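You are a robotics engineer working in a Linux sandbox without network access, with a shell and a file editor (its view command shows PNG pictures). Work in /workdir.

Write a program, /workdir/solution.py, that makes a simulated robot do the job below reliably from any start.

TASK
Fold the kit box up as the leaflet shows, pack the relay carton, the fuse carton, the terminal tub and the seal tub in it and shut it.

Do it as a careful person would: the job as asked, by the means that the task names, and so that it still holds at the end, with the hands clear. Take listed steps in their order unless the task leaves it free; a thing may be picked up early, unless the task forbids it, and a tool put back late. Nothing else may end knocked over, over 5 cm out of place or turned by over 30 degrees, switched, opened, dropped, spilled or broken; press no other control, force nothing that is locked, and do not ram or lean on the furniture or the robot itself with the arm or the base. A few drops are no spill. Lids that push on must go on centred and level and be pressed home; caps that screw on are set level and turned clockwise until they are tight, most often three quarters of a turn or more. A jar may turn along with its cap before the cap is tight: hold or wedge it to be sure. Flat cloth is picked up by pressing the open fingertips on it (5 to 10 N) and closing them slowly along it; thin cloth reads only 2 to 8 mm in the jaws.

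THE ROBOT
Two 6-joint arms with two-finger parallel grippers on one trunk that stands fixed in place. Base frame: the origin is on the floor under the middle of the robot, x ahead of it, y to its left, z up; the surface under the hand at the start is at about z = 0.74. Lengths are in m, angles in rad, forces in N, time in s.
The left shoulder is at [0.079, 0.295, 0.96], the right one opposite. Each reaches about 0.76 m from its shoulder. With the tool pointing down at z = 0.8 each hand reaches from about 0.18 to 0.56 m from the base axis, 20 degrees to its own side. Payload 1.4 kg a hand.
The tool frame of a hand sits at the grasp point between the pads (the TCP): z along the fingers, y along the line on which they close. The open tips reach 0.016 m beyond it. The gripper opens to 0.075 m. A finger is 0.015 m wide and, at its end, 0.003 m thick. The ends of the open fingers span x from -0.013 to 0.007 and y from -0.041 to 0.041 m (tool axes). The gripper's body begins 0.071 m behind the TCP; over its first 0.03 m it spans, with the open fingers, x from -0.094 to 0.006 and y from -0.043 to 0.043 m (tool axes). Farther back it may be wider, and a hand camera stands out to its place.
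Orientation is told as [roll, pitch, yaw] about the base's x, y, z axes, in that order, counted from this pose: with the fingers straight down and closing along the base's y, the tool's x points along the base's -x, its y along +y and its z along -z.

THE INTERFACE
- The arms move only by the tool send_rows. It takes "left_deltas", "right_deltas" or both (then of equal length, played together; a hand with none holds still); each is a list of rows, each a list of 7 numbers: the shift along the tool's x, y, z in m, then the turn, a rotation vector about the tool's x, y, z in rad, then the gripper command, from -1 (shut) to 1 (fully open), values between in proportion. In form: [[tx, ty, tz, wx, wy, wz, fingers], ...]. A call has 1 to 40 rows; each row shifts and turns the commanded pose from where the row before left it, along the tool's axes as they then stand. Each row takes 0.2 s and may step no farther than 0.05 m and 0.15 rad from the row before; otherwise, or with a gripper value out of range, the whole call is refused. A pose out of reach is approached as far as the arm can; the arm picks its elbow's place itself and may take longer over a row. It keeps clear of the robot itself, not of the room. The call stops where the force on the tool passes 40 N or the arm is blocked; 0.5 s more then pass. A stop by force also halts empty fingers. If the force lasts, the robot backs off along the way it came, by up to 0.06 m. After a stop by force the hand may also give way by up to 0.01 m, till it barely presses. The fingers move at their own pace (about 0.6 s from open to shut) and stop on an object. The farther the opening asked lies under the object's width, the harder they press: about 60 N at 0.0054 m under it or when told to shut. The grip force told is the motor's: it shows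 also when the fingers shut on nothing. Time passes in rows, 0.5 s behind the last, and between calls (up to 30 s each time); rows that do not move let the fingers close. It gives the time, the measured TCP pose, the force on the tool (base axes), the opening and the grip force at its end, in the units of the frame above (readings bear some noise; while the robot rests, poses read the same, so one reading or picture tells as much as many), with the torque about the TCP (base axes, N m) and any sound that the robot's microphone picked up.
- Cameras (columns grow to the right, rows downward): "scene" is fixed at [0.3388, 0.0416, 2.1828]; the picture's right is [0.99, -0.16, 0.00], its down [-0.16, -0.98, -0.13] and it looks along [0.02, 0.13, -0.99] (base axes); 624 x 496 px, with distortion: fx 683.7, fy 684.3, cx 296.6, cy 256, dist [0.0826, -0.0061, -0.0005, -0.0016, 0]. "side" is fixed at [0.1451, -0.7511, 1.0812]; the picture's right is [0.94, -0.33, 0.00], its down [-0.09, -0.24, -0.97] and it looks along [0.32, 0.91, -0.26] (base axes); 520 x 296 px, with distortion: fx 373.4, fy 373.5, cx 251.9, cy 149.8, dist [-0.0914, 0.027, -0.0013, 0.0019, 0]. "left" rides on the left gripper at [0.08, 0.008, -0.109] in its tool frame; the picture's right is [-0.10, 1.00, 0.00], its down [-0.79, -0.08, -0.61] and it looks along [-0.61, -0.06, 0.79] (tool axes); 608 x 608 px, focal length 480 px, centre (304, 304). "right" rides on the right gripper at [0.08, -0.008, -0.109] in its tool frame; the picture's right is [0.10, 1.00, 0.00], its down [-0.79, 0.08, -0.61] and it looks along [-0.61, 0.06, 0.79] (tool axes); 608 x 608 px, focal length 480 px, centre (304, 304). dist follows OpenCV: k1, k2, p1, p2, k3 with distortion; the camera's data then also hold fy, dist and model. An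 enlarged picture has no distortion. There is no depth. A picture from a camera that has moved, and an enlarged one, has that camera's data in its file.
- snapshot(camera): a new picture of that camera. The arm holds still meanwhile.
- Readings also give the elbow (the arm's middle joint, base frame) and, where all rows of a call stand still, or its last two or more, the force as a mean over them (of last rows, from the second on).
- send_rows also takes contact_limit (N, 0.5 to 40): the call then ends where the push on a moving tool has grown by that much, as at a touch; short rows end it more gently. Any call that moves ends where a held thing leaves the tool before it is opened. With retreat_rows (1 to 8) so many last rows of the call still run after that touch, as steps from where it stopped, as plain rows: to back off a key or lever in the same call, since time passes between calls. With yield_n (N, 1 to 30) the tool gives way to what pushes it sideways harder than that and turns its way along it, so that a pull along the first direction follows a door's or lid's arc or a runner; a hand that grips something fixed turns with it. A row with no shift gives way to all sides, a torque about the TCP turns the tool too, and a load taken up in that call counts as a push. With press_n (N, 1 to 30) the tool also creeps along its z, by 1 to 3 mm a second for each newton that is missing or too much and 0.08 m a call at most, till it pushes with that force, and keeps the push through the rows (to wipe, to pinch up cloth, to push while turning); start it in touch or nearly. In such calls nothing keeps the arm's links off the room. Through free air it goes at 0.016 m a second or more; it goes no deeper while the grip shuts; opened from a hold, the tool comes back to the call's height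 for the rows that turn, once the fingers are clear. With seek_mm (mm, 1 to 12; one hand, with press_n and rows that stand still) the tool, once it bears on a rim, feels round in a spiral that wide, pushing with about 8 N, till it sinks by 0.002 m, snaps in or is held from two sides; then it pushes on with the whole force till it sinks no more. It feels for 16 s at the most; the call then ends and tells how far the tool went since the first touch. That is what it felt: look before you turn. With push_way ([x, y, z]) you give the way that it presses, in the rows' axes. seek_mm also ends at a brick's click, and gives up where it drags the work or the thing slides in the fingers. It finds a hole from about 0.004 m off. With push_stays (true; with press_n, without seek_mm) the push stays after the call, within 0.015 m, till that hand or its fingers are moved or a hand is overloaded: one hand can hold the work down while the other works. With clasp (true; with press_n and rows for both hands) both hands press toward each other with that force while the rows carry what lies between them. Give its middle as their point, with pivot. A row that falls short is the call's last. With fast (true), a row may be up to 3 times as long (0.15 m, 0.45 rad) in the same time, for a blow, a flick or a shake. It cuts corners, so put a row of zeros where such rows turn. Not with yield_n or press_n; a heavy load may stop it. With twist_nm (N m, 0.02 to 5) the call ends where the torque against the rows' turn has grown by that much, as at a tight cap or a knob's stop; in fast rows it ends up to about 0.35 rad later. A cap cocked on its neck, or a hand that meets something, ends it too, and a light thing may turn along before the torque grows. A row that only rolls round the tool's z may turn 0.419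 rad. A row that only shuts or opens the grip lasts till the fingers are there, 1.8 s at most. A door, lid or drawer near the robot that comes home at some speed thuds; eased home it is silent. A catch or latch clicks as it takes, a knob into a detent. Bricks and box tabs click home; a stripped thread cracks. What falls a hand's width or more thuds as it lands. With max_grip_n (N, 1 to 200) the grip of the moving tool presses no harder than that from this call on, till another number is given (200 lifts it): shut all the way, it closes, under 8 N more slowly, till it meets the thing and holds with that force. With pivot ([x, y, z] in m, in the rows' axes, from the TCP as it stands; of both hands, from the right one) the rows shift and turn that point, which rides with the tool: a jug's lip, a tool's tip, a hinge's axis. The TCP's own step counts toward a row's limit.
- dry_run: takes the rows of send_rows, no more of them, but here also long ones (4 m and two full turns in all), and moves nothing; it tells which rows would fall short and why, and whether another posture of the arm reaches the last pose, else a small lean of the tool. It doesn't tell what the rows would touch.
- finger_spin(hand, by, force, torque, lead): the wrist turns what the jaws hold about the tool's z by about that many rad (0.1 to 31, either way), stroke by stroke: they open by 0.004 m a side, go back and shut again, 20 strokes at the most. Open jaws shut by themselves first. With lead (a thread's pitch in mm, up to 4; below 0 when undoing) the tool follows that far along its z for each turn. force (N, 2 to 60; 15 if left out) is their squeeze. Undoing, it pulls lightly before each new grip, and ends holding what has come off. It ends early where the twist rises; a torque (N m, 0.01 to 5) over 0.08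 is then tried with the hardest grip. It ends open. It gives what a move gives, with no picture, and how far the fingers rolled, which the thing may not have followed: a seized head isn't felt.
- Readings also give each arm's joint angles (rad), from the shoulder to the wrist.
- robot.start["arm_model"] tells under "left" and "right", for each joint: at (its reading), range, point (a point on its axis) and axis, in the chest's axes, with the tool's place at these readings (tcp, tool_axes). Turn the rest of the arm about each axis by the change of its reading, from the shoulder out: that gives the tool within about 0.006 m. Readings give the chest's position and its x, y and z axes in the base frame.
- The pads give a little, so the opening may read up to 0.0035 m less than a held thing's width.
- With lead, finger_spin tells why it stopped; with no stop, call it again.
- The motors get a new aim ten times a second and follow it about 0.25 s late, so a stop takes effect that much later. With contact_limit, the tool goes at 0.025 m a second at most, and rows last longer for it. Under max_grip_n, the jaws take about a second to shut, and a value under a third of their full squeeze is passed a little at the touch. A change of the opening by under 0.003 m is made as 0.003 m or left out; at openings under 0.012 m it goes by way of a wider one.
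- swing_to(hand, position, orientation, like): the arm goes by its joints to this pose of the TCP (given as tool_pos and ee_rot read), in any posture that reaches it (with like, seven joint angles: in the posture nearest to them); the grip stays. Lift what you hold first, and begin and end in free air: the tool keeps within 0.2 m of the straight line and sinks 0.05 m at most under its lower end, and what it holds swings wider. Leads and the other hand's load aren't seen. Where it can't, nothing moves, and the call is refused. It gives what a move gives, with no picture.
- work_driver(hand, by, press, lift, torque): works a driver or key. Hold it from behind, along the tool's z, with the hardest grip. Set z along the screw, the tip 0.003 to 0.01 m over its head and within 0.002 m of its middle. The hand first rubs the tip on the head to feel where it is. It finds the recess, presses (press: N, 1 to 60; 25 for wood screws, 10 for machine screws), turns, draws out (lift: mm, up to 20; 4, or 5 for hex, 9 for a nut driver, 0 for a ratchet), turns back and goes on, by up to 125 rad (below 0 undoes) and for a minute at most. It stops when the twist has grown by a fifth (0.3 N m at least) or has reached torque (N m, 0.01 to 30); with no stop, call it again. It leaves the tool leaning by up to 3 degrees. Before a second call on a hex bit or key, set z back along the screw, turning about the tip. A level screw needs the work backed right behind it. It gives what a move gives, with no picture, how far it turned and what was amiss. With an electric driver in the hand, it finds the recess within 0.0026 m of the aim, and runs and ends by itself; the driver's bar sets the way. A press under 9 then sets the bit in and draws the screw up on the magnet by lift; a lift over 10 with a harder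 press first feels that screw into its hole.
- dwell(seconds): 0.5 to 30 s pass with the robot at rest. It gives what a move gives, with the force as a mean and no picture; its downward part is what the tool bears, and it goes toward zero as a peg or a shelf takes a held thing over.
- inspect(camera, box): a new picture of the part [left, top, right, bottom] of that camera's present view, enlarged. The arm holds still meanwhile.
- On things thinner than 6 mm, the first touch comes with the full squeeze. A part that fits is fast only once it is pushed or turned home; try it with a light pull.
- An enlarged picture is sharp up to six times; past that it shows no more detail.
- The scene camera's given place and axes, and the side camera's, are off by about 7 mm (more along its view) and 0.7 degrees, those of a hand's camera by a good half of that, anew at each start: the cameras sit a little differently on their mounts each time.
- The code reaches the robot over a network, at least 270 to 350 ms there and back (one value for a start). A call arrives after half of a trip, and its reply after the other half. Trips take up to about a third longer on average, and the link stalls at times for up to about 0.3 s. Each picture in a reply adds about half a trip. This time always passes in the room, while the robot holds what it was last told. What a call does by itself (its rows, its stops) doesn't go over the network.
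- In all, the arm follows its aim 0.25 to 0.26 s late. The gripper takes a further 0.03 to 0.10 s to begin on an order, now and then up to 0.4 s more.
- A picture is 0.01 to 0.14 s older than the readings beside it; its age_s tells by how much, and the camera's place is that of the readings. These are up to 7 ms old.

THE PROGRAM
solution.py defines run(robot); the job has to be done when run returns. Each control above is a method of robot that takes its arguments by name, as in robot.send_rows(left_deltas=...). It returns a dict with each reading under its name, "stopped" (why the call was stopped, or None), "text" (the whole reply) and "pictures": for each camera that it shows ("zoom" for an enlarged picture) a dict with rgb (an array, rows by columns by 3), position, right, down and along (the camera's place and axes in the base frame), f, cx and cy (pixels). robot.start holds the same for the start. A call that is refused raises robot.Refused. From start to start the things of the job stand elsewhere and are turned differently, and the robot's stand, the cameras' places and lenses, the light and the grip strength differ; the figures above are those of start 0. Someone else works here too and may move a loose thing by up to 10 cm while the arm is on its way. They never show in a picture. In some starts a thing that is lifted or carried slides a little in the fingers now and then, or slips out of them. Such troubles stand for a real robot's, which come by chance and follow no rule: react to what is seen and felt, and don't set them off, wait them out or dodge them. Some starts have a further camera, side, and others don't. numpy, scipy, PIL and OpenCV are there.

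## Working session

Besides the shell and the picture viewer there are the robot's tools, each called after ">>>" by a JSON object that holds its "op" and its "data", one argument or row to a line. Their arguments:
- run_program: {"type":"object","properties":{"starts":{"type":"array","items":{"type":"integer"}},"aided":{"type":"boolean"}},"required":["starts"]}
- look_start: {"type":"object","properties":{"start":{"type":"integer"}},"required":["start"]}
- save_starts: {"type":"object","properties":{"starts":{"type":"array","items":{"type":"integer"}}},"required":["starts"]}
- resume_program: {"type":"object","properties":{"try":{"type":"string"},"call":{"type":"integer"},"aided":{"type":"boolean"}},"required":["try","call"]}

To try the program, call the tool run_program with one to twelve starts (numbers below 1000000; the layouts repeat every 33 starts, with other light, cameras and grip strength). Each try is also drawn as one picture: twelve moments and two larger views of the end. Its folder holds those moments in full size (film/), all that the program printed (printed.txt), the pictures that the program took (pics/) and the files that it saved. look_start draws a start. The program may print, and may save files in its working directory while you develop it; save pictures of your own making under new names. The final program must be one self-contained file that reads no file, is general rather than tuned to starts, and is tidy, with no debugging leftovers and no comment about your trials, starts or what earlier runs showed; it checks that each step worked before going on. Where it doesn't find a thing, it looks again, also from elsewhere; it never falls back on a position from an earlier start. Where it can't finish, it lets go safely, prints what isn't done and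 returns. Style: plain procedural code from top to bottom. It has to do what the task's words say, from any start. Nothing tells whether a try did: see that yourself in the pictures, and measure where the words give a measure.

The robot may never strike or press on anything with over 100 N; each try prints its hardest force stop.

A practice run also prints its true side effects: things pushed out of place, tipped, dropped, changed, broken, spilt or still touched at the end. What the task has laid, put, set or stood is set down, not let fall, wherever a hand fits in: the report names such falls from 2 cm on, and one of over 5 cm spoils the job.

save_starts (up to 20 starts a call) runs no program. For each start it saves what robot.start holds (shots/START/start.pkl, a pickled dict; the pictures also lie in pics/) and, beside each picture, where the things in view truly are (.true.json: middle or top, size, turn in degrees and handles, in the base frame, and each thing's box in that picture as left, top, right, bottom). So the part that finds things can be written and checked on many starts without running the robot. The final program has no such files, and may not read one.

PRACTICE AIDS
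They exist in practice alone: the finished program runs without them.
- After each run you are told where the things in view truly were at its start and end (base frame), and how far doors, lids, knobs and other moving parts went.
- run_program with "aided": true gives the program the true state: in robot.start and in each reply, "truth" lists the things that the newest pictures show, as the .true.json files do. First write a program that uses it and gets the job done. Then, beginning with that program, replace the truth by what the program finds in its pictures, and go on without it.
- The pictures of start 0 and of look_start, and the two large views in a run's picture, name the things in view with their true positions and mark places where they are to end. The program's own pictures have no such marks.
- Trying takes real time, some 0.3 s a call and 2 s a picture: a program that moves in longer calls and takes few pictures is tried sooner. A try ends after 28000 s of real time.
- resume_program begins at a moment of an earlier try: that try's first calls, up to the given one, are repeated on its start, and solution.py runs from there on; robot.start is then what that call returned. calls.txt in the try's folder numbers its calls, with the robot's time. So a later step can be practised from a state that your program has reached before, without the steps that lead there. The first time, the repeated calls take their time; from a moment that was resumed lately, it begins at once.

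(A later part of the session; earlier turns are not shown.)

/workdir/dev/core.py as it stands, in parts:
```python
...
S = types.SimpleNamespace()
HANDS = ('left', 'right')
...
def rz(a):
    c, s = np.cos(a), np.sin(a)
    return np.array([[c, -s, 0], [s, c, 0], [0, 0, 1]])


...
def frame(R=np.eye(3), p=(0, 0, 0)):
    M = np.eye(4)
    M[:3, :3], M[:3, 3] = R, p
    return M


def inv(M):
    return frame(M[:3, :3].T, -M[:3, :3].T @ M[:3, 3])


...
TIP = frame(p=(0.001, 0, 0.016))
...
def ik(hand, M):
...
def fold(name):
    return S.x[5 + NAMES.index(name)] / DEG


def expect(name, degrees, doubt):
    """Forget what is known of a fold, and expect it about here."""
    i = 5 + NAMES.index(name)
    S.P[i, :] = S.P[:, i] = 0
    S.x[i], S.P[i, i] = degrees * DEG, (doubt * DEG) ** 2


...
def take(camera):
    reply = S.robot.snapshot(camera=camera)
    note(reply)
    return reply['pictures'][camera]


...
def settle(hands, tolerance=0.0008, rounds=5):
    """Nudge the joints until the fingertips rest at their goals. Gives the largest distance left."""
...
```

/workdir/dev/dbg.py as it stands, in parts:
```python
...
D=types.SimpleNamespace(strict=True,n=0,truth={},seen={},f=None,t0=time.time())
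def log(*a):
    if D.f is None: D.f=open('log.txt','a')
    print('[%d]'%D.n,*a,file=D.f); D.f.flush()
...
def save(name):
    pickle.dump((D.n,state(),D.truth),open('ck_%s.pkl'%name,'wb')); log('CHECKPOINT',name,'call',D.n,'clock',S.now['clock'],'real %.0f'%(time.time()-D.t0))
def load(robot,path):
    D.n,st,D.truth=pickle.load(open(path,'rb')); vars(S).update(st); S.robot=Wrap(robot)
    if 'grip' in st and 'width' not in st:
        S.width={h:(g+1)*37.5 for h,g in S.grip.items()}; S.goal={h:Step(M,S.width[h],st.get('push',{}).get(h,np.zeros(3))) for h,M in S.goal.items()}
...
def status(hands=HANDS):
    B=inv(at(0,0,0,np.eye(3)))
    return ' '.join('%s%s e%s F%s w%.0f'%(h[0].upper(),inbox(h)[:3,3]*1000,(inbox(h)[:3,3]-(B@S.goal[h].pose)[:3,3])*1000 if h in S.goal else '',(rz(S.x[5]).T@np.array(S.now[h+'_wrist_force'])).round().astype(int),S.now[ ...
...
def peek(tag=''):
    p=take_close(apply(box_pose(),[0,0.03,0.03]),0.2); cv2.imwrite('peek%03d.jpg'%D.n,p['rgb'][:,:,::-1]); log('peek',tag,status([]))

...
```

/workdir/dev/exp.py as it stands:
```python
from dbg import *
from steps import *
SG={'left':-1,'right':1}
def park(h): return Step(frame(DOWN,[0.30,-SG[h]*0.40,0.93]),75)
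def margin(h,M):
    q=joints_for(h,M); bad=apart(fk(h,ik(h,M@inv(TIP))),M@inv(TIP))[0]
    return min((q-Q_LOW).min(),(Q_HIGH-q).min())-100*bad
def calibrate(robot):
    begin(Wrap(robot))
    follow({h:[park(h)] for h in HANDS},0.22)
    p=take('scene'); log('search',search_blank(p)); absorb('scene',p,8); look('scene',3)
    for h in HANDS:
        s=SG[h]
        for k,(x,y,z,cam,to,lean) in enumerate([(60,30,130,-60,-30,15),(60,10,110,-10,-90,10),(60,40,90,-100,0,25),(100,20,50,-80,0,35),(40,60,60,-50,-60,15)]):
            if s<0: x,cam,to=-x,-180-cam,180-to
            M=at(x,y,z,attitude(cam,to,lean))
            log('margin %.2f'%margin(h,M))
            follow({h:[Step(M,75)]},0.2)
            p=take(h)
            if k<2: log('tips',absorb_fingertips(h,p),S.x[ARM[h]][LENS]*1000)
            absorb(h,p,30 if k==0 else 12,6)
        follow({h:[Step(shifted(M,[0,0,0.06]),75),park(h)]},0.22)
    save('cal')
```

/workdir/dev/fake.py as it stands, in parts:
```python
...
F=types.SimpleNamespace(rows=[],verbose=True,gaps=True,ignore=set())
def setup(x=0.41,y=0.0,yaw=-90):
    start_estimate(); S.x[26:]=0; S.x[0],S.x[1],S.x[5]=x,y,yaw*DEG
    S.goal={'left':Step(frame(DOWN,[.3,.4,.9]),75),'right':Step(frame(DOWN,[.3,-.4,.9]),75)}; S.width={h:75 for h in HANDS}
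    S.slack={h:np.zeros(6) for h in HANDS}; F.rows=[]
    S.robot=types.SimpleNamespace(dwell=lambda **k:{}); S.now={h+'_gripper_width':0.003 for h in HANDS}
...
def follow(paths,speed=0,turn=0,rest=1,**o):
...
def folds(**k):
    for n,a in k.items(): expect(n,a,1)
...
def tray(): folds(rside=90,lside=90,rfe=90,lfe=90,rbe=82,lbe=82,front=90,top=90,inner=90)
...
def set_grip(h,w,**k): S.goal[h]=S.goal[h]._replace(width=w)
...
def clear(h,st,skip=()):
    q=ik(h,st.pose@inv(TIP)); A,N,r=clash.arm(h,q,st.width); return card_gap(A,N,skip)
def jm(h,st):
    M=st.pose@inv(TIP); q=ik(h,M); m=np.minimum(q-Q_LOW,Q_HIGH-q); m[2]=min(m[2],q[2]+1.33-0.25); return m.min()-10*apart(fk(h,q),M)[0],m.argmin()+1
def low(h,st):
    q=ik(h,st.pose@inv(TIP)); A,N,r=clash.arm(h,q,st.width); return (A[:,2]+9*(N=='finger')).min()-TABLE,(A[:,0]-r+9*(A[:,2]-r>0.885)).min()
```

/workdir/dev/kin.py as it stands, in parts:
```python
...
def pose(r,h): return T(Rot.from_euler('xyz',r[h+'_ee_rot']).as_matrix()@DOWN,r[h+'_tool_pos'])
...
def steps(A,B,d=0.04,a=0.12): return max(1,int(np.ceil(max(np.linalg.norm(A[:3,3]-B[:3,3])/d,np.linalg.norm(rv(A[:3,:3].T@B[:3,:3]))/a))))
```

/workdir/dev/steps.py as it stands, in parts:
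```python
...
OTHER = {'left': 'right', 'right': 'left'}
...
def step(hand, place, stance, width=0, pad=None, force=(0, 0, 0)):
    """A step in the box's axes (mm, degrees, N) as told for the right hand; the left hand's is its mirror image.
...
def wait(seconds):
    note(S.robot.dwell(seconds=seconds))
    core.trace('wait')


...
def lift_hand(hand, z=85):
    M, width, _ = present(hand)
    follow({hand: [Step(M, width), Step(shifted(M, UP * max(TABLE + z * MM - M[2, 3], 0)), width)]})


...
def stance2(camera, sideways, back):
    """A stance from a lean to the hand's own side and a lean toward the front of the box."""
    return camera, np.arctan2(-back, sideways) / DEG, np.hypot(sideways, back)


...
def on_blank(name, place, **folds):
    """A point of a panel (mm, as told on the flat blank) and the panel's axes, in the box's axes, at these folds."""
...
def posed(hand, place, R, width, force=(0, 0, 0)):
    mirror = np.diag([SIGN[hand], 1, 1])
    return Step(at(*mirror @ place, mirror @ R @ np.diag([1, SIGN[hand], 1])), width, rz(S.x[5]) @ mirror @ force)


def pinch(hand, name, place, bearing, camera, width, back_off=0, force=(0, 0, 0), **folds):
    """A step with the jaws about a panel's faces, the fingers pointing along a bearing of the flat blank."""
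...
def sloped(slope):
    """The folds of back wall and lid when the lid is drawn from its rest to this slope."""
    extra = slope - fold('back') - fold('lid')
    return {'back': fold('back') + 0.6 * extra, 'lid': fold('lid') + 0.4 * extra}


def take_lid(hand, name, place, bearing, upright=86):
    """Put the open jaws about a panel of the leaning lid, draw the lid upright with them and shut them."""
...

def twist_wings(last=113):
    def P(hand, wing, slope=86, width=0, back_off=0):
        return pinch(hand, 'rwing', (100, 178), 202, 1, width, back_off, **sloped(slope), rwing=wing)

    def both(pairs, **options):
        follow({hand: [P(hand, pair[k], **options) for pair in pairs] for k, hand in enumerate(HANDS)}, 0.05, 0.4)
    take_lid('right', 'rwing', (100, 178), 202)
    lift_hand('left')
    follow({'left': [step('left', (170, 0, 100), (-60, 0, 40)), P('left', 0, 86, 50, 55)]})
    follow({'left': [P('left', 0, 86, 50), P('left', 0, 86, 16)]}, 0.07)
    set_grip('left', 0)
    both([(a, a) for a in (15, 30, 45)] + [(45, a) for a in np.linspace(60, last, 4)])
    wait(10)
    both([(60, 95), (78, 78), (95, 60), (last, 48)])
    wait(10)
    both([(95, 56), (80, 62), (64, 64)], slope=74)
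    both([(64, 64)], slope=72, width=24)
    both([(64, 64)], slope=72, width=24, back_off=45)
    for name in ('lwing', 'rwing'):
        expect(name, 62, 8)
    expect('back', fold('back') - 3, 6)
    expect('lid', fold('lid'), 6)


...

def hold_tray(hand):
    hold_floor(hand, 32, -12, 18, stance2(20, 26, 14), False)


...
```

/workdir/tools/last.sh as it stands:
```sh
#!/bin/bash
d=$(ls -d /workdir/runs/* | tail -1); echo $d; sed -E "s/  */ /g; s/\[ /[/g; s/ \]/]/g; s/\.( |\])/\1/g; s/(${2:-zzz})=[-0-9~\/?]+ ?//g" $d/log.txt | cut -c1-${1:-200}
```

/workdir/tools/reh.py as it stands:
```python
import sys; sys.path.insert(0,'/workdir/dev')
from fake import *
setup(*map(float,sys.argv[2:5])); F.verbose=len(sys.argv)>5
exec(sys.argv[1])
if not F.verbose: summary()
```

```bash
cd /workdir; cat > tools/flapsearch.py <<'E'
import sys; sys.path.insert(0,'/workdir/dev')
from fake import *
xc=float(sys.argv[1])
for bearing,x,y in ((210,56,250),(222,45,252),(222,56,252),(235,45,252),(235,56,252),(248,52,251)):
        setup(xc,0,-90); tray(); folds(rwing=96,lwing=96)
        S.goal['left']=step('left',(32,-12,3),stance2(20,26,14))
        out=[]
        for slope,a in ((86,0),(80,20),(70,60),(58,100),(54,114),(50,125),(60,125),(45,135)):
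            folds(flap=a,back=slope-20,lid=20)
            st=pinch('right','flap',(x,y),bearing,1,3)
            S.goal['right']=st; F.verbose=False; F.rows=[]; F.ignore={'flap'}
            follow({'right':[st]}); _,j,gp,mx,mz,cg=F.rows[-1]
            out.append('%d/%d:j%.2f%s g%.0f c%s'%(slope,a,j[0],j[1][-1],gp[0]*1000,'%.0f%s'%(cg[0]*1000,cg[2][:2]) if cg[0]<.03 else '-'))
        folds(flap=0,back=66,lid=20); R=pinch('right','flap',(x,y),bearing,1,3)
        g=[clash.gap(ik('left',pinch('left','rwing',(100,yy),b,1,3,rwing=125).pose@inv(TIP)),3,ik('right',R.pose@inv(TIP)),3)[0]*1000 for b,yy in ((202,178),(210,178),(220,186))]
        print(bearing,x,y,' | '.join(out),'twist gap',np.array(g))
for s in (60,86): folds(back=s-20,lid=20); print(clear('left',S.goal['left']))
E
python3 tools/flapsearch.py 0.39
```

```text
210 56 250 86/0:j0.525 g100 c11li | 80/20:j0.585 g106 c11li | 70/60:j0.705 g72 c11li | 58/100:j0.494 g70 c2rw | 54/114:j0.244 g73 c-1rw | 50/125:j0.094 g83 c-1rw | 60/125:j-0.154 g67 c-1rw | 45/135:j-0.014 g92 c-1rw twist gap [25. 14.  0.]
222 45 252 86/0:j0.554 g92 c13li | 80/20:j0.825 g88 c13li | 70/60:j0.846 g38 c13li | 58/100:j0.524 g45 c3rw | 54/114:j0.244 g45 c-1rw | 50/125:j0.064 g56 c-1rw | 60/125:j-0.194 g38 c-1rw | 45/135:j-0.054 g64 c-1rw twist gap [ 15.  -0. -21.]
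222 56 252 86/0:j0.544 g98 c13li | 80/20:j0.815 g95 c13li | 70/60:j0.836 g48 c13li | 58/100:j0.524 g52 c3rw | 54/114:j0.224 g52 c-1rw | 50/125:j0.044 g62 c-1rw | 60/125:j-0.214 g46 c-1rw | 45/135:j-0.074 g70 c-1rw twist gap [ 20.   5. -14.]
235 45 252 86/0:j0.324 g87 c14li | 80/20:j0.724 g72 c14li | 70/60:j0.886 g15 c14li | 58/100:j0.604 g23 c10rw | 54/114:j0.274 g28 c6rw | 50/125:j0.074 g35 c1rw | 60/125:j-0.204 g23 c1rw | 45/135:j-0.054 g41 c-1rw twist gap [ 13.  -6. -32.]
235 56 252 86/0:j0.314 g93 c14li | 80/20:j0.724 g77 c14li | 70/60:j0.866 g23 c14li | 58/100:j0.584 g32 c5rw | 54/114:j0.264 g35 c-1rw | 50/125:j0.054 g43 c-1rw | 60/125:j-0.234 g28 c-1rw | 45/135:j-0.074 g52 c-1rw twist gap [ 16.  -2. -29.]
248 52 251 86/0:j0.024 g80 c15li | 80/20:j0.534 g59 c15li | 70/60:j0.926 g5 c15li | 58/100:j0.704 g13 c12rw | 54/114:j0.354 g12 c8rw | 50/125:j0.124 g4 c5rw | 60/125:j-0.184 g3 c5rw | 45/135:j-0.024 g6 c-1rw twist gap [ 13.  -7. -33.]
(np.float64(0.010181215788105838), np.str_('finger'), 'inner')
(np.float64(0.010181215788105838), np.str_('finger'), 'inner')
```

```bash
cd /workdir; cat > tools/wing150.py <<'E'
import sys; sys.path.insert(0,'/workdir/dev')
from fake import *
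xc=float(sys.argv[1])
def ev(bearing,y,a,holder,slope=86,flap=64):
    setup(xc,0,-90); tray(); folds(rwing=a,back=slope-20,lid=20,flap=flap)
    R=pinch('right','rwing',(100,y),bearing,1,3); L=holder()
    S.goal['left']=L; S.goal['right']=R; F.verbose=False; F.rows=[]; F.ignore={'rwing'}
    follow({'right':[R]}); _,j,gp,mx,mz,cg=F.rows[-1]
    return 'j%.2f%s g%.0f %s/%s c%s z%.0f'%(j[0],j[1],gp[0]*1000,gp[1][:3],gp[2][:3],'%.0f%s'%(cg[0]*1000,cg[2][:2]) if cg[0]<.03 else '-',mz[0]*1000)
def fk_(x,w,b=202,y=172): 
    s=pinch('left','lid',(x,y),b,1,w); return s._replace(pose=posed('left',on_blank('lid',(x,y,w/2-1.5))[0],np.eye(3),w).pose@frame(rz(-S.x[5])@s.pose[:3,:3]))
H={'wing':lambda:pinch('left','lid',(100,178),202,1,3),'hem':lambda:fk_(46,16),'stop':lambda:fk_(72,46),'hem215':lambda:fk_(46,16,215,160)}
for k,h in H.items():
  for bearing,y in ((202,172),(212,176)):
    print(k,bearing,y,' | '.join('%d:'%a+ev(bearing,y,a,h) for a in (113,120,126,132)))
E
python3 tools/wing150.py 0.39
```

```text
wing 202 172 113:j0.52r5 g95 bod/nos c4fl z64 | 120:j0.45r5 g66 bod/nos c-0fl z64 | 126:j0.41r5 g43 bod/nos c-1fl z63 | 132:j0.40r5 g26 fin/nos c-1fl z62
wing 212 176 113:j0.69r5 g94 bod/nos c-1fl z95 | 120:j0.63r5 g70 bod/nos c-1fl z94 | 126:j0.59r5 g49 fin/nos c-1fl z94 | 132:j0.57r4 g30 fin/nos c-1fl z93
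hem 202 172 113:j0.52r5 g-87 for/nos c4fl z64 | 120:j0.45r5 g-83 for/nos c-0fl z64 | 126:j0.41r5 g-88 for/wri c-1fl z63 | 132:j0.40r5 g-70 for/wri c-1fl z62
hem 212 176 113:j0.69r5 g-74 for/nos c-1fl z95 | 120:j0.63r5 g-83 for/wri c-1fl z94 | 126:j0.59r5 g-79 for/nos c-1fl z94 | 132:j0.57r4 g-66 for/nos c-1fl z93
stop 202 172 113:j0.52r5 g-86 for/nos c4fl z64 | 120:j0.45r5 g-84 for/nos c-0fl z64 | 126:j0.41r5 g-88 for/wri c-1fl z63 | 132:j0.40r5 g-75 for/wri c-1fl z62
stop 212 176 113:j0.69r5 g-73 for/nos c-1fl z95 | 120:j0.63r5 g-83 for/nos c-1fl z94 | 126:j0.59r5 g-84 for/nos c-1fl z94 | 132:j0.57r4 g-72 for/nos c-1fl z93
hem215 202 172 113:j0.52r5 g-85 for/nos c4fl z64 | 120:j0.45r5 g-66 for/nos c-0fl z64 | 126:j0.41r5 g-78 for/wri c-1fl z63 | 132:j0.40r5 g-81 for/wri c-1fl z62
hem215 212 176 113:j0.69r5 g-90 for/nos c-1fl z95 | 120:j0.63r5 g-84 for/nos c-1fl z94 | 126:j0.59r5 g-87 for/wri c-1fl z94 | 132:j0.57r4 g-82 for/wri c-1fl z93
```

```bash
cd /workdir; python3 - <<'E'
s=open('dev/steps.py').read()
i=s.index('def twist_wings('); j=s.index('def hold_tray(')
new='''def on_wing(hand, wing, width=0, back_off=0, x=100):
    return pinch(hand, 'rwing', (x, 176), 204, 1, width, back_off, **sloped(86), rwing=wing)


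def twist_wing(hand, last=116):
    follow({hand: [on_wing(hand, a) for a in np.linspace(0, last, 9)]}, 0.05, 0.4, rest=5)
    follow({hand: [on_wing(hand, a) for a in (100, 84, 68)]}, 0.05, 0.4)
    set_grip(hand, 24)
    follow({hand: [on_wing(hand, 68, 24, 36), on_wing(hand, 34, 30, 38)]}, 0.08)


def astride(hand, x, front, width, push=0):
    """The jaws astride the upright lid's side edge, the front pad this far before the lid."""
    middle, _ = on_blank('lid', (x, 164, front - width / 2), **sloped(86))
    there = posed(hand, middle, np.eye(3), width, (-push, 0, 0))
    return there._replace(pose=frame(on_wing(hand, 0).pose[:3, :3], there.pose[:3, 3]))


def hem_wing(hand):
    """Slide the jaws over the lid's edge from the side, so that they lay the wing over against the lid."""
    follow({hand: [astride(hand, 130, 23, 38), astride(hand, 104, 23, 38)]}, 0.08)
    settle([hand], 0.0015, 3)
    follow({hand: [astride(hand, 92, 23, 38), astride(hand, 79, 23, 38, 1.5)]}, 0.03)
    follow({hand: [astride(hand, 70, 23, 30, 2), astride(hand, 52, 22, 26, 2)]}, 0.03, rest=2)
    follow({hand: [astride(hand, 52, 13.5, 15)]}, 0.03)


def fold_wings():
    take_lid('right', 'rwing', (100, 176), 204)
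    lift_hand('left')
    follow({'left': [step('left', (170, 0, 100), (-60, 0, 40)), on_wing('left', 0, 50, 55)]})
    follow({'left': [on_wing('left', 0, 50, 0, 90), on_wing('left', 0, 16, 0, 66)]}, 0.07)
    set_grip('left', 0)
    twist_wing('right')
    hem_wing('right')
    set_grip('left', 20)
    follow({'left': [on_wing('left', 0, 20)]}, 0.07)
    set_grip('left', 0)
    twist_wing('left')
    hem_wing('left')
    wait(10)
    for hand in HANDS:
        expect(hand[0] + 'wing', 95, 6)
    follow({hand: [astride(hand, 52, 38, 42), astride(hand, 100, 38, 60), astride(hand, 130, 38, 60)] for hand in HANDS}, 0.05)
    expect('back', fold('back'), 6)
    expect('lid', fold('lid'), 6)


'''
open('dev/steps.py','w').write(s[:i]+new+s[j:])
E
python3 tools/reh.py "tray(); folds(back=44,lid=20,flap=79); hold_floor('left',32,-12,18,stance2(20,26,14),False); F.ignore={'lid','rwing','lwing','flap'}; fold_wings()" 0.39 0 -90 v
```

```text
hold_floor l   j 0.65 l4@0 gap 300 body/finger@1 x 38 fore z 74 body card 20 finger/inner@1
hold_floor l   j 0.80 l3@1 gap 317 nose/finger@0 x 276 body z 59 body card 10 finger/inner@0
take_lid r     j 0.41 r5@0 gap 166 body/finger@0 x 346 cam z 67 cam 
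take_lid r     j 0.39 r5@2 gap 135 nose/finger@0 x 439 finger z 44 cam 
lift_hand l    j 0.87 l3@0 gap 143 nose/body@1 x 276 body z 59 body card 10 finger/inner@0
fold_wings l   j 0.38 l5@1 gap 168 body/finger@0 x 330 cam z 81 cam 
fold_wings l   j 0.38 l5@0 gap 161 finger/finger@1 x 429 finger z 59 cam 
twist_wing r   j 0.39 r5@0 gap 54 body/nose@8 x 283 cam z 59 cam card 25 cam/inner@8
twist_wing r   j 0.63 r3@2 gap 114 body/nose@0 x 283 cam z 71 cam card 26 cam/top@0
twist_wing r   j 0.51 r3@0 gap 159 finger/finger@0 x 262 cam z 82 cam 
hem_wing r     j 0.38 r5@0 gap 166 finger/finger@1 x 430 finger z 47 cam 
hem_wing r     j 0.39 r5@1 gap 135 CMD finger/finger@1 x 430 finger z 47 cam 
hem_wing r     j 0.39 r5@0 gap 106 CMD finger/finger@1 x 430 finger z 48 cam 
hem_wing r     j 0.42 r5@0 gap 114 finger/finger@0 x 437 body z 47 cam 
fold_wings l   j 0.39 l5@0 gap 148 finger/finger@0 x 444 finger z 59 cam 
twist_wing l   j 0.39 l5@0 gap 44 nose/body@8 x 283 cam z 59 cam card 25 cam/inner@8
twist_wing l   j 0.63 l3@2 gap 103 nose/body@0 x 283 cam z 71 cam card 26 cam/top@0
twist_wing l   j 0.51 l3@0 gap 143 finger/finger@0 x 262 cam z 82 cam 
hem_wing l     j 0.38 l5@0 gap 151 finger/finger@1 x 430 finger z 47 cam 
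hem_wing l     j 0.39 l5@1 gap 121 CMD finger/finger@1 x 430 finger z 47 cam 
hem_wing l     j 0.39 l5@0 gap 92 CMD finger/finger@1 x 430 finger z 48 cam 
hem_wing l     j 0.42 l5@0 gap 99 finger/finger@0 x 437 body z 47 cam 
fold_wings l+r j 0.38 l5@2 gap 99 finger/finger@0 x 415 finger z 48 cam 
```

```bash
cd /workdir; cat > solution.py <<'E'
import sys; sys.path.insert(0,'/workdir/dev')
from exp import *
def run(robot):
    load(robot,'/workdir/runs/041_start24/ck_flap.pkl')
    log(status(), fold('back'), fold('lid'), S.x[:2])
    fold_wings(); wait(2); peek(); save('hemmed')
    for h in HANDS: cv2.imwrite('side%03d.jpg'%D.n,take(h)['rgb'][:,:,::-1])
E
```

```text
(no output)
```

>>> {"op": "resume_program", "data": {
  "try": "041_start24",
  "call": 179,
  "aided": true
}}

```text
start 24: the program ran to its end; ended at 596 s after 36 calls; force stops 0; side effects: none; picture: runs/053_start24/film.png
truly, at the start (base frame, m): kit box middle [0.393, 0.037, 0.741], turned -81.0 degrees; relay carton middle [0.569, 0.239, 0.755], turned -139.0 degrees; kit box inside top [0.395, 0.038, 0.743], turned -81.0 degrees; fuse carton middle [0.562, 0.323, 0.75], turned -135.0 degrees; terminal tub middle [0.363, -0.221, 0.753], turned -41.0 degrees; seal tub middle [0.435, -0.215, 0.751], turned 36.0 degrees; kit box right front ear middle [0.321, -0.084, 0.741], turned to -0.0 degrees (shut 90.0, open 0.0); kit box right side middle [0.411, -0.069, 0.741], turned to 0.0 degrees (shut 90.0, open 0.0); kit box front wall middle [0.306, 0.023, 0.741], turned to -0.0 degrees (shut 90.0, open 0.0); kit box wall top middle [0.281, 0.019, 0.741], turned to -0.0 degrees (shut 90.0, open 0.0); kit box inner wall middle [0.257, 0.015, 0.741], turned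 to -0.0 degrees (shut 90.0, open 0.0); kit box right back ear middle [0.497, -0.055, 0.741], turned to 0.0 degrees (shut 90.0, open 0.0); kit box back wall middle [0.48, 0.052, 0.741], turned to -0.0 degrees (shut 90.0, open 0.0); kit box left front ear middle [0.286, 0.129, 0.741], turned to -0.0 degrees (shut 90.0, open 0.0); kit box left side middle [0.375, 0.144, 0.741], turned to 0.0 degrees (shut 90.0, open 0.0); kit box right lid wing middle [0.581, -0.031, 0.741], turned to 0.0 degrees (shut 90.0, open 0.0)
truly, at the end (base frame, m): kit box middle [0.361, -0.046, 0.741], turned -75.0 degrees; relay carton middle [0.569, 0.239, 0.755], turned -139.0 degrees; kit box inside top [0.363, -0.046, 0.743], turned -75.0 degrees; fuse carton middle [0.562, 0.323, 0.75], turned -135.0 degrees; terminal tub middle [0.363, -0.221, 0.753], turned -41.0 degrees; seal tub middle [0.435, -0.215, 0.751], turned 36.0 degrees; kit box right lid wing middle [0.494, -0.092, 0.834], turned to 102.0 degrees (shut 90.0, open 0.0); kit box left lid wing middle [0.451, 0.072, 0.833], turned to 57.2 degrees (shut 90.0, open 0.0); kit box right back ear middle [0.44, -0.09, 0.763], turned to 88.4 degrees (shut 90.0, open 0.0); kit box right side middle [0.384, -0.13, 0.763], turned to 88.7 degrees (shut 90.0, open 0.0); kit box lid middle [0.485, -0.013, 0.824], turned to 20.6 degrees (shut 90.0, open 0.0); kit box lid flap middle [0.502, -0.008, 0.89], turned to 74.7 degrees (shut 90.0, open 0.0); kit box back wall middle [0.441, -0.025, 0.756], turned to 40.9 degrees (shut 90.0, open 0.0); kit box left back ear middle [0.407, 0.03, 0.762], turned to 87.8 degrees (shut 90.0, open 0.0); kit box left side middle [0.339, 0.036, 0.763], turned to 91.7 degrees (shut 90.0, open 0.0); kit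 box wall top middle [0.3, -0.063, 0.785], turned to 83.3 degrees (shut 90.0, open 0.0)
truly, parts that move: kit box right front ear turns from 90 (shut) to 0 (open) degrees: -0 at the start, -0 to -0 on the way, -0 at the end; kit box right side turns from 90 (shut) to 0 (open) degrees: 0 at the start, 0 to 88.7 on the way, 88.7 at the end; kit box front wall turns from 90 (shut) to 0 (open) degrees: -0 at the start, -0 to 89.4 on the way, 89.4 at the end; kit box wall top turns from 90 (shut) to 0 (open) degrees: -0 at the start, -0 to 83.3 on the way, 83.3 at the end; kit box inner wall turns from 90 (shut) to 0 (open) degrees: -0 at the start, -0 to 95.7 on the way, 95.7 at the end; kit box right back ear turns from 90 (shut) to 0 (open) degrees: 0 at the start, 0 to 88.7 on the way, 88.4 at the end; kit box back wall turns from 90 (shut) to 0 (open) degrees: -0 at the start, -0 to 57.3 on the way, 40.9 at the end; kit box left front ear turns from 90 (shut) to 0 (open) degrees: -0 at the start, -0 to -0 on the way, -0 at the end
```

```bash
cd /workdir; tools/last.sh 200 'rside|lside|rfe|lfe|front|top|inner|rbe|lbe'
```

```text
/workdir/runs/053_start24
[179] L[-35.4 -16 1] e[-6.9 -4.6 -2] F[-3 -2 23] w0 R[95.9 110 169.7] e[2.6 0.8 -0.8] F[-1 2 -1] w24 | back=40 rwing=2 flap=79 (395 5 741 y-90 t0) 50.47680013226949 18.60919524489712 [0.4 0]
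[180] take_lid R[152.3 114.6 115.3] e[2.4 0 -2.4] F[-2 -3 1] w60 | back=40 lid=20 rwing=2 (395 5 741 y-90 t0)
[181] look right True fit 0.64 n 167 0.1s jump [-0.5 0.4 0] box [389.4 3.7] -89.4 (395 5 741 y-90 t0) back=40~1/40 lid=22~1/20 flap=80~8/?
[182] take_lid R[101.8 96.8 100.7] e[1.8 0.7 -2.2] F[-1 -3 0] w16 | back=57 lid=23 rwing=2 (395 5 741 y-90 t0)
[184] lift_hand L[-28.6 -9 84.7] e[-0.2 2.1 -0.3] F[0 0 -2] w0 | back=57 lid=29 flap=79 (395 5 742 y-90 t0)
[185] fold_wings L[-150.3 96.3 122.8] e[-0 -1.3 -2.4] F[3 -9 0] w50 | back=57 lid=29 flap=79 (395 5 742 y-89 t0)
[186] fold_wings L[-66.5 93.4 101.3] e[-0.5 -2.7 -1.6] F[-1 5 -1] w16 | back=57 lid=29 flap=79 (395 5 742 y-89 t0)
[188] twist_wing R[69.2 74.4 103.1] e[-5.2 -5.8 -0.9] F[7 -6 2] w2 | back=56 lid=28 rwing=110 lwing=3 flap=78 (394 16 742 y-92 t1)
[189] twist_wing R[91.4 77.8 100.6] e[2.5 -1.8 -3.5] F[-1 4 -1] w2 | back=57 lid=28 rwing=68 lwing=1 flap=78 (394 5 742 y-90 t0)
[191] twist_wing R[126.2 67.6 117.4] e[0.4 -0.3 -3] F[-2 -6 2] w29 | back=57 lid=28 rwing=59 lwing=1 flap=78 (395 5 742 y-89 t0)
[192] hem_wing R[105.6 89.3 87.3] e[1.6 -2 -3.9] F[1 3 -2] w38 | back=57 lid=28 rwing=59 lwing=1 flap=78 (395 5 742 y-89 t0)
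[194] hem_wing R[84.5 91.8 85.5] e[5.5 0.5 -5.7] F[3 1 -1] w38 | back=57 lid=28 rwing=94 lwing=1 flap=78 (395 5 742 y-89 t0)
[195] hem_wing R[55.2 84.6 85.8] e[3.2 -1.7 -5.7] F[2 5 -1] w24 | back=56 lid=29 rwing=143 lwing=1 flap=78 (396 7 742 y-89 t0)
[196] hem_wing R[55.3 87.1 87.4] e[3.3 -2.2 -4] F[0 -5 1] w15 | back=57 lid=28 rwing=157 flap=78 (394 7 742 y-89 t0)
[198] fold_wings L[-100.2 95.6 102.3] e[-0.2 -0.5 -0.6] F[2 -5 1] w20 | back=57 lid=28 rwing=157 flap=78 (395 7 742 y-89 t0)
[200] twist_wing L[-66 71.4 104.2] e[8.4 -8.7 0.2] F[-7 -7 2] w2 | back=56 lid=28 rwing=166 lwing=107 flap=74 (395 -15 743 y-82 t1)
[201] STOPPED stopped in row 4 (right hand): the held thing left the tool; the commanded pose is now the measured one
[201] TEXT ['stopped in row 4 (right hand): the held thing left the tool; the commanded pose is now the measured one']
[201] twist_wing L[-77.3 77.5 102.1] e F[-1 0 0] w2 | back=55 lid=29 rwing=160 lwing=101 flap=74 (396 -1 742 y-87 t0)
[203] twist_wing L[-126.2 67.5 118.5] e[-0.5 -0.4 -1.9] F[1 -3 1] w30 | back=56 lid=29 rwing=160 lwing=57 flap=74 (396 -1 742 y-87 t0)
[204] hem_wing L[-105 89.9 89.7] e[-1 -1.4 -1.6] F[0 2 -1] w39 | back=56 lid=29 rwing=160 lwing=57 flap=74 (396 -1 742 y-87 t0)
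[207] hem_wing L[-81.5 92.7 90.1] e[-2.5 1.5 -1.1] F[-3 6 -2] w39 | back=56 lid=29 rwing=167 lwing=58 flap=74 (387 -13 743 y-79 t1)
[208] hem_wing L[-65.1 90.3 87.2] e[-13.1 4 -4.3] F[-6 5 -1] w27 | back=55 lid=28 rwing=171 lwing=57 flap=74 (389 -30 742 y-80 t0)
[209] hem_wing L[-65.4 90.8 86.2] e[-13.4 1.5 -5.1] F[-3 -6 1] w15 | back=53 lid=30 rwing=170 lwing=57 flap=74 (389 -28 743 y-82 t1)
[210] wait | back=53 lid=30 rwing=170 lwing=57 flap=74 (389 -28 743 y-83 t1) t588 real 186
[211] fold_wings L[-130.6 85.9 90.2] e[-0.6 -1.3 -1.3] F[2 -5 0] w60 R[138.7 90.9 90.6] e[8.7 3.6 -0.9] F[-2 -3 0] w60 | back=41 lid=21 rwing=102 lwing=57 flap=75 (361 -46 741 y-75 t0)
[212] wait | back=41 lid=21 rwing=102 lwing=57 flap=75 (361 -46 741 y-75 t0) t594 real 192
[213] peek | back=41 lid=21 rwing=102 lwing=57 flap=75 (361 -46 741 y-75 t0)
[213] CHECKPOINT hemmed call 213 clock 594.2 real 193
```

```bash
cd /workdir
cat > tools/wing150.py <<'E'
import sys; sys.path.insert(0,'/workdir/dev')
from fake import *
xc=float(sys.argv[1])
for flap in (0,72):
  for bearing,x,y in ((180,55,249),(195,55,250),(210,55,251)):
    setup(xc,0,-90); tray(); folds(back=66,lid=20,flap=flap,lwing=96)
    L=pinch('left','flap',(x,y),bearing,1,3); q=ik('left',L.pose@inv(TIP))
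    g=[clash.gap(q,3,ik('right',on_wing('right',a).pose@inv(TIP)),3) for a in (90,105,116)]
    c=clear('left',L,{'flap'})
    print(flap,bearing,'j%.2f/%d'%jm('left',L),'c%.0f%s'%(c[0]*1000,c[2]),'z%.0f'%(low('left',L)[0]*1000),*['%.0f%s/%s'%(a*1000,b[:3],c[:3]) for a,b,c in g])
E
python3 tools/wing150.py 0.39
```

```text
0 180 j0.11/5 c9lid z78 114fin/bod 94fin/bod 74fin/nos
0 195 j0.27/5 c10lid z113 113fin/bod 93fin/bod 61bod/nos
0 210 j0.52/5 c12lid z153 111fin/bod 79bod/nos 47bod/nos
72 180 j0.13/5 c5lwing z115 109fin/bod 87fin/bod 53fin/nos
72 195 j0.37/4 c10lwing z128 107fin/bod 67fin/nos 25fin/nos
72 210 j0.43/4 c12lid z143 89fin/nos 37fin/nos -2fin/nos
```

```bash
cd /workdir; cat >> dev/steps.py <<'E'


def let_wing_go(hand):
    follow({hand: [astride(hand, 52, 38, 42), astride(hand, 100, 38, 56), astride(hand, 132, 38, 56)]}, 0.05)
    expect(hand[0] + 'wing', 95, 6)


def on_flap(hand, width, back_off=0):
    return pinch(hand, 'flap', (55, 250), 195, 1, width, back_off, **sloped(86))


def hold_flap(hand):
    follow({hand: [on_flap(hand, 36, 70), on_flap(hand, 36, 30)]}, 0.1)
    follow({hand: [on_flap(hand, 36), on_flap(hand, 14)]}, 0.07)
    set_grip(hand, 0)
E
grep -n "" runs/053_start24/calls.txt | sed -n 194,199p | cut -c1-120
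cat > solution.py <<'E'
import sys; sys.path.insert(0,'/workdir/dev')
from exp import *
def run(robot):
    load(robot,'/workdir/runs/041_start24/ck_flap.pkl')
    take_lid('right', 'rwing', (100, 176), 204)
    lift_hand('left')
    follow({'left': [step('left', (170, 0, 100), (-60, 0, 40)), on_wing('left', 0, 50, 55)]})
    follow({'left': [on_wing('left', 0, 50, 0, 90), on_wing('left', 0, 16, 0, 66)]}, 0.07)
    set_grip('left', 0)
    twist_wing('right',112); hem_wing('right'); wait(5); let_wing_go('right'); save('hem1')
    expect('flap',77,3)
    hold_flap('right')
    set_grip('left', 20)
    follow({'left': [on_wing('left', 0, 20)]}, 0.07)
    set_grip('left', 0)
    twist_wing('left',110); hem_wing('left'); wait(5); let_wing_go('left')
    set_grip('right',30)
    follow({'right':[on_flap('right',30,60)]},0.07)
    wait(2); peek(); save('hemmed')
    for h in HANDS: cv2.imwrite('side%03d.jpg'%D.n,take(h)['rgb'][:,:,::-1])
E
python3 tools/reh.py "tray(); folds(back=44,lid=20,flap=77,rwing=95); S.goal['left']=on_wing('left',0,0,0,66); S.goal['right']=astride('right',132,38,56); folds(back=59,lid=27); F.ignore={'flap','lwing'}; hold_flap('right'); twist_wing('left',110); hem_wing('left');let_wing_go('left')" 0.39 0 -90 v
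```

```text
194:194 543.2 s send_rows
195:195 545.7 s send_rows
196:196 546.9 s send_rows
197:197 548.4 s send_rows
198:198 550.1 s send_rows
199:199 551.3 s send_rows
hold_flap r    j 0.27 r5@0 gap 155 finger/finger@1 x 367 finger z 66 cam card 4 finger/rwing@1
hold_flap r    j 0.26 r4@0 gap 126 finger/finger@0 x 367 finger z 130 cam card -1 finger/rwing@0
twist_wing l   j 0.39 l5@0 gap 53 nose/finger@8 x 282 cam z 60 cam card 12 finger/lid@8
twist_wing l   j 0.63 l3@2 gap 89 nose/finger@0 x 281 cam z 71 cam card 13 finger/lid@0
twist_wing l   j 0.51 l3@0 gap 147 finger/finger@0 x 261 cam z 83 cam 
hem_wing l     j 0.38 l5@0 gap 169 finger/finger@1 x 429 finger z 48 cam card 23 finger/lid@1
hem_wing l     j 0.39 l5@1 gap 140 CMD finger/finger@1 x 429 finger z 48 cam card 13 finger/lid@1
hem_wing l     j 0.39 l5@0 gap 113 CMD finger/finger@1 x 429 finger z 48 cam card 2 finger/lid@1
hem_wing l     j 0.42 l5@0 gap 121 finger/finger@0 x 436 body z 48 cam card 0 finger/lid@0
let_wing_go l  j 0.38 l5@2 gap 122 finger/finger@0 x 414 finger z 48 cam card 2 finger/lid@0
```

```bash
cd /workdir; python3 - <<'E'
s=open('dev/steps.py').read()
s=s.replace("""    follow({hand: [on_flap(hand, 36, 70), on_flap(hand, 36, 30)]}, 0.1)
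    follow({hand: [on_flap(hand, 36), on_flap(hand, 14)]}, 0.07)""","""    follow({hand: [on_flap(hand, 22, 75), on_flap(hand, 22, 45)]}, 0.1)
    settle([hand], 0.0015, 3)
    follow({hand: [on_flap(hand, 22)]}, 0.05)""")
open('dev/steps.py','w').write(s)
E
sed -i "s/set_grip('right',30)/set_grip('right',20)/; s/on_flap('right',30,60)/on_flap('right',20,60)/" solution.py
```

```text
(no output)
```

>>> {"op": "resume_program", "data": {
  "try": "041_start24",
  "call": 179,
  "aided": true
}}

```text
start 24: the program ran to its end; ended at 615 s after 46 calls; force stops 0; side effects: none; picture: runs/054_start24/film.png
truly, at the start (base frame, m): kit box middle [0.393, 0.037, 0.741], turned -81.0 degrees; relay carton middle [0.569, 0.239, 0.755], turned -139.0 degrees; kit box inside top [0.395, 0.038, 0.743], turned -81.0 degrees; fuse carton middle [0.562, 0.323, 0.75], turned -135.0 degrees; terminal tub middle [0.363, -0.221, 0.753], turned -41.0 degrees; seal tub middle [0.435, -0.215, 0.751], turned 36.0 degrees; kit box right front ear middle [0.321, -0.084, 0.741], turned to -0.0 degrees (shut 90.0, open 0.0); kit box right side middle [0.411, -0.069, 0.741], turned to 0.0 degrees (shut 90.0, open 0.0); kit box front wall middle [0.306, 0.023, 0.741], turned to -0.0 degrees (shut 90.0, open 0.0); kit box wall top middle [0.281, 0.019, 0.741], turned to -0.0 degrees (shut 90.0, open 0.0); kit box inner wall middle [0.257, 0.015, 0.741], turned to -0.0 degrees (shut 90.0, open 0.0); kit box right back ear middle [0.497, -0.055, 0.741], turned to 0.0 degrees (shut 90.0, open 0.0); kit box back wall middle [0.48, 0.052, 0.741], turned to -0.0 degrees (shut 90.0, open 0.0); kit box left front ear middle [0.286, 0.129, 0.741], turned to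 -0.0 degrees (shut 90.0, open 0.0); kit box left side middle [0.375, 0.144, 0.741], turned to 0.0 degrees (shut 90.0, open 0.0); kit box right lid wing middle [0.581, -0.031, 0.741], turned to 0.0 degrees (shut 90.0, open 0.0)
truly, at the end (base frame, m): kit box middle [0.343, 0.006, 0.741], turned -88.0 degrees; relay carton middle [0.569, 0.239, 0.755], turned -139.0 degrees; kit box inside top [0.344, 0.006, 0.743], turned -88.0 degrees; fuse carton middle [0.562, 0.323, 0.75], turned -135.0 degrees; terminal tub middle [0.363, -0.221, 0.753], turned -41.0 degrees; seal tub middle [0.435, -0.215, 0.751], turned 36.0 degrees; kit box left lid wing middle [0.463, 0.1, 0.83], turned to 57.7 degrees (shut 90.0, open 0.0); kit box right lid wing middle [0.467, -0.071, 0.831], turned to 93.3 degrees (shut 90.0, open 0.0); kit box left back ear middle [0.405, 0.069, 0.762], turned to 87.7 degrees (shut 90.0, open 0.0); kit box lid flap middle [0.497, 0.011, 0.883], turned to 79.6 degrees (shut 90.0, open 0.0); kit box lid middle [0.476, 0.01, 0.82], turned to 18.9 degrees (shut 90.0, open 0.0); kit box left side middle [0.34, 0.092, 0.763], turned to 91.7 degrees (shut 90.0, open 0.0); kit box right back ear middle [0.409, -0.055, 0.763], turned to 88.3 degrees (shut 90.0, open 0.0); kit box back wall middle [0.426, 0.008, 0.755], turned to 38.4 degrees (shut 90.0, open 0.0); kit box right side middle [0.346, -0.081, 0.763], turned to 88.7 degrees (shut 90.0, open 0.0); kit box wall top middle [0.279, 0.004, 0.785], turned to 83.3 degrees (shut 90.0, open 0.0)
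truly, parts that move: kit box right front ear turns from 90 (shut) to 0 (open) degrees: -0 at the start, -0 to -0 on the way, -0 at the end; kit box right side turns from 90 (shut) to 0 (open) degrees: 0 at the start, 0 to 88.7 on the way, 88.7 at the end; kit box front wall turns from 90 (shut) to 0 (open) degrees: -0 at the start, -0 to 89.4 on the way, 89.4 at the end; kit box wall top turns from 90 (shut) to 0 (open) degrees: -0 at the start, -0 to 83.3 on the way, 83.3 at the end; kit box inner wall turns from 90 (shut) to 0 (open) degrees: -0 at the start, -0 to 95.7 on the way, 95.7 at the end; kit box right back ear turns from 90 (shut) to 0 (open) degrees: 0 at the start, 0 to 88.7 on the way, 88.3 at the end; kit box back wall turns from 90 (shut) to 0 (open) degrees: -0 at the start, -0 to 57.7 on the way, 38.4 at the end; kit box left front ear turns from 90 (shut) to 0 (open) degrees: -0 at the start, -0 to -0 on the way, -0 at the end
```

```bash
cd /workdir; tools/last.sh 170 'rside|lside|rfe|lfe|front|top|inner|rbe|lbe' | tail -n +7
```

```text
[186] run L[-66.7 93.4 100.5] e[-0.7 -2.7 -2.4] F[-1 5 -1] w16 | back=57 lid=29 flap=79 (395 5 742 y-89 t0)
[188] twist_wing R[74.8 76.4 101.8] e[-0.8 -3.3 -2.3] F[6 -4 1] w2 | back=57 lid=28 rwing=109 flap=79 (395 9 742 y-90 t0)
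[189] twist_wing R[90.4 77.6 100.3] e[1.6 -2 -3.7] F[-2 4 -2] w2 | back=58 lid=28 rwing=68 flap=79 (396 5 742 y-90 t0)
[191] twist_wing R[127.1 67.9 118.2] e[1.3 0.1 -2.2] F[-1 -7 2] w29 | back=58 lid=28 rwing=58 flap=79 (396 5 742 y-89 t0)
[192] hem_wing R[106 89.6 87.6] e[2 -1.7 -3.6] F[1 4 -1] w38 | back=58 lid=28 rwing=58 flap=79 (396 5 742 y-89 t0)
[194] hem_wing R[84.6 92 85.5] e[5.6 0.8 -5.7] F[3 4 -2] w38 | back=58 lid=28 rwing=92 flap=79 (396 6 742 y-89 t0)
[195] hem_wing R[54.6 83.9 86.3] e[2.6 -2.4 -5.3] F[2 4 -2] w24 | back=57 lid=28 rwing=142 flap=79 (396 7 742 y-89 t0)
[196] STOPPED stopped in row 2 (right hand): the held thing left the tool; the commanded pose is now the measured one
[196] TEXT ['stopped in row 2 (right hand): the held thing left the tool; the commanded pose is now the measured one']
[196] hem_wing R[55.4 87 86.8] e F[1 0 0] w14 | back=57 lid=28 rwing=158 flap=79 (395 7 742 y-89 t0)
[197] wait | back=57 lid=28 rwing=158 flap=79 (395 7 742 y-89 t0) t554 real 127
[198] let_wing_go R[132.1 84 89.8] e[0.1 -1.3 -1.9] F[-2 -4 2] w57 | back=57 lid=28 rwing=93 flap=79 (395 7 742 y-89 t0)
[198] CHECKPOINT hem1 call 198 clock 557.4 real 134
[199] hold_flap R[99.5 73 165.9] e[1.1 0.6 -2] F[1 -2 2] w22 | back=57 lid=28 rwing=93 flap=79 (395 6 742 y-89 t0)
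[203] hold_flap R[55.6 83.6 163] e[0.6 0.1 -1.5] F[2 -1 2] w22 | back=57 lid=28 rwing=93 flap=79 (395 6 742 y-89 t0)
[206] run L[-107.1 94.5 96.7] e[-7.1 -1.6 -6.2] F[1 -4 2] w20 | back=57 lid=28 rwing=93 flap=78 (395 7 742 y-89 t0)
[208] twist_wing L[-79.7 74.7 97.3] e[-3.6 -4.7 -6.8] F[-3 -2 1] w2 | back=57 lid=26 rwing=93 lwing=109 flap=80 (393 8 742 y-89 t0)
[209] twist_wing L[-95.4 75.1 95.8] e[-6.5 -4.6 -8.2] F[3 2 -2] w2 | back=56 lid=28 rwing=93 lwing=68 flap=79 (393 8 742 y-89 t0)
[211] twist_wing L[-133.7 66 114.9] e[-8 -1.9 -5.5] F[0 -3 1] w30 | back=56 lid=28 rwing=93 lwing=58 flap=79 (393 8 742 y-89 t0)
[212] hem_wing L[-108.3 89.8 85.4] e[-4.3 -1.5 -5.8] F[-1 3 -1] w39 | back=56 lid=27 rwing=93 lwing=58 flap=80 (393 8 742 y-89 t0)
[215] hem_wing L[-87.8 92.4 84.9] e[-8.8 1.2 -6.3] F[-4 6 -2] w39 | back=42 lid=18 rwing=93 lwing=58 flap=97 (353 6 748 y-89 t6)
[216] hem_wing L[-75.2 94 78.5] e[-23.2 7.7 -13.1] F[-8 6 -1] w27 | back=42 lid=19 rwing=93 lwing=59 flap=98 (356 -4 748 y-91 t4)
[217] hem_wing L[-74.6 94.4 78.7] e[-22.6 5.1 -12.6] F[-5 -5 1] w15 | back=43 lid=20 rwing=93 lwing=58 flap=96 (362 -3 747 y-92 t3)
[218] wait | back=43 lid=20 rwing=93 lwing=58 flap=96 (362 -3 747 y-92 t3) t604 real 232
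[219] let_wing_go L[-139.8 83.1 84.5] e[-7.8 -2.1 -7.1] F[2 -4 1] w56 | back=41 lid=19 rwing=93 lwing=58 flap=97 (343 6 747 y-88 t5)
[221] run R[112.5 67.3 168.6] e[-0.5 -1.3 -0.5] F[-2 2 -2] w20 | back=38 lid=19 rwing=93 lwing=58 flap=80 (343 6 741 y-88 t0)
[222] wait | back=38 lid=19 rwing=93 lwing=58 flap=80 (343 6 741 y-88 t0) t613 real 245
[223] peek | back=38 lid=19 rwing=93 lwing=58 flap=80 (343 6 741 y-88 t0)
[223] CHECKPOINT hemmed call 223 clock 613.2 real 246
```

```bash
cd /workdir
cat > tools/flapsearch.py <<'E'
import sys; sys.path.insert(0,'/workdir/dev')
from fake import *
xc=float(sys.argv[1])
for bearing,x,y in ((215,50,257),(222,50,257),(228,50,257),(235,52,257)):
        setup(xc,0,-90); tray(); folds(rwing=94,lwing=94)
        S.goal['left']=step('left',(38,-12,3),stance2(20,28,14))
        out=[]
        for slope,a in ((86,0),(70,60),(56,100),(50,114),(44,114),(44,125),(38,125),(34,134)):
            folds(flap=a,back=slope*.68,lid=slope*.32)
            st=pinch('right','flap',(x,y),bearing,1,3)
            S.goal['right']=st; F.verbose=False; F.rows=[]; F.ignore={'flap'}
            follow({'right':[st]}); _,j,gp,mx,mz,cg=F.rows[-1]
            out.append('%d/%d:j%.2f%s g%.0f c%s'%(slope,a,j[0],j[1][-1],gp[0]*1000,'%.0f%s'%(cg[0]*1000,cg[2][:2]) if cg[0]<.03 else '-'))
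        print(bearing,x,y,' | '.join(out))
print(clear('left',S.goal['left']))
E
python3 tools/flapsearch.py 0.39; grep -n "twist_flap\|wait" runs/041_start24/log.txt | cut -c1-200 | head; grep -n "twist_flap" runs/041_start24/solution.py
```

```text
215 50 257 86/0:j0.615 g108 c18li | 70/60:j0.835 g69 c18li | 56/100:j0.554 g65 c3rw | 50/114:j0.334 g67 c-1rw | 44/114:j0.494 g77 c-1rw | 44/125:j0.204 g80 c-1rw | 38/125:j0.354 g88 c-1rw | 34/134:j0.224 g96 c-1rw
222 50 257 86/0:j0.524 g107 c18li | 70/60:j0.846 g55 c18li | 56/100:j0.584 g56 c5rw | 50/114:j0.334 g56 c-1rw | 44/114:j0.504 g66 c-1rw | 44/125:j0.204 g68 c-1rw | 38/125:j0.354 g75 c-1rw | 34/134:j0.224 g84 c-1rw
228 50 257 86/0:j0.414 g105 c19li | 70/60:j0.856 g43 c19li | 56/100:j0.614 g49 c8rw | 50/114:j0.354 g46 c3rw | 44/114:j0.534 g57 c3rw | 44/125:j0.204 g59 c-1rw | 38/125:j0.374 g67 c-1rw | 34/134:j0.224 g76 c-1rw
235 52 257 86/0:j0.284 g103 c19li | 70/60:j0.876 g31 c19li | 56/100:j0.654 g39 c10rw | 50/114:j0.384 g39 c5rw | 44/114:j0.564 g51 c5rw | 44/125:j0.224 g53 c0rw | 38/125:j0.394 g60 c0rw | 34/134:j0.244 g63 c-1rw
(np.float64(0.006686894456619456), np.str_('finger'), 'lside')
14:[164] wait  | rside=89 lside=92 lbe=90 front=89 top=83 inner=96 back=91 lid=40 rwing=7 (395 5 741 y-89 t0) t459 real 76
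16:[166] wait  | rside=89 lside=92 rfe=90 rbe=89 lbe=88 front=89 top=83 inner=96 back=48 rwing=2 (395 5 741 y-89 t0) t466 real 87
23:[173] twist_flap R[ 53.7 188.2  98.3] e[3.7 1.4 2.8] F[ 0 -3  4] w2 | rside=89 lside=92 lbe=88 front=89 top=83 inner=96 back=21 lid=19 rwing=2 flap=133 (395 5 741 y-89 t0)
24:[174] wait  | rside=89 lside=92 lbe=88 front=89 top=83 inner=96 back=21 lid=18 rwing=2 flap=134 (395 5 741 y-90 t0) t492 real 136
25:[175] twist_flap R[ 52.6 130.3 153.9] e[ 2.6  0.4 -2.6] F[-1  0  1] w2 | rside=89 lside=92 lbe=88 front=89 top=83 inner=96 back=47 lid=20 rwing=2 flap=79 (395 5 741 y-90 t0)
26:[177] twist_flap R[ 95.8 110.1 169.8] e[ 2.5  0.9 -0.7] F[ 0  5 -1] w24 | rside=89 lside=92 rbe=89 lbe=88 front=89 top=83 inner=96 back=40 rwing=2 flap=79 (395 5 741 y-90 t0)
27:[178] wait  | rside=89 lside=92 rbe=89 lbe=88 front=89 top=83 inner=96 back=40 rwing=2 flap=79 (395 5 741 y-90 t0) t500 real 149
37:[189] wait  | rside=89 lside=92 rbe=89 lbe=88 top=83 back=57 lid=29 rwing=112 lwing=44 flap=79 (397 5 742 y-89 t0) t538 real 230
39:[191] wait  | rside=89 lside=92 rbe=89 lbe=88 top=83 back=58 lid=28 rwing=50 lwing=110 flap=79 (398 1 742 y-88 t0) t554 real 268
8:    twist_flap('right'); wait(1); peek()
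```

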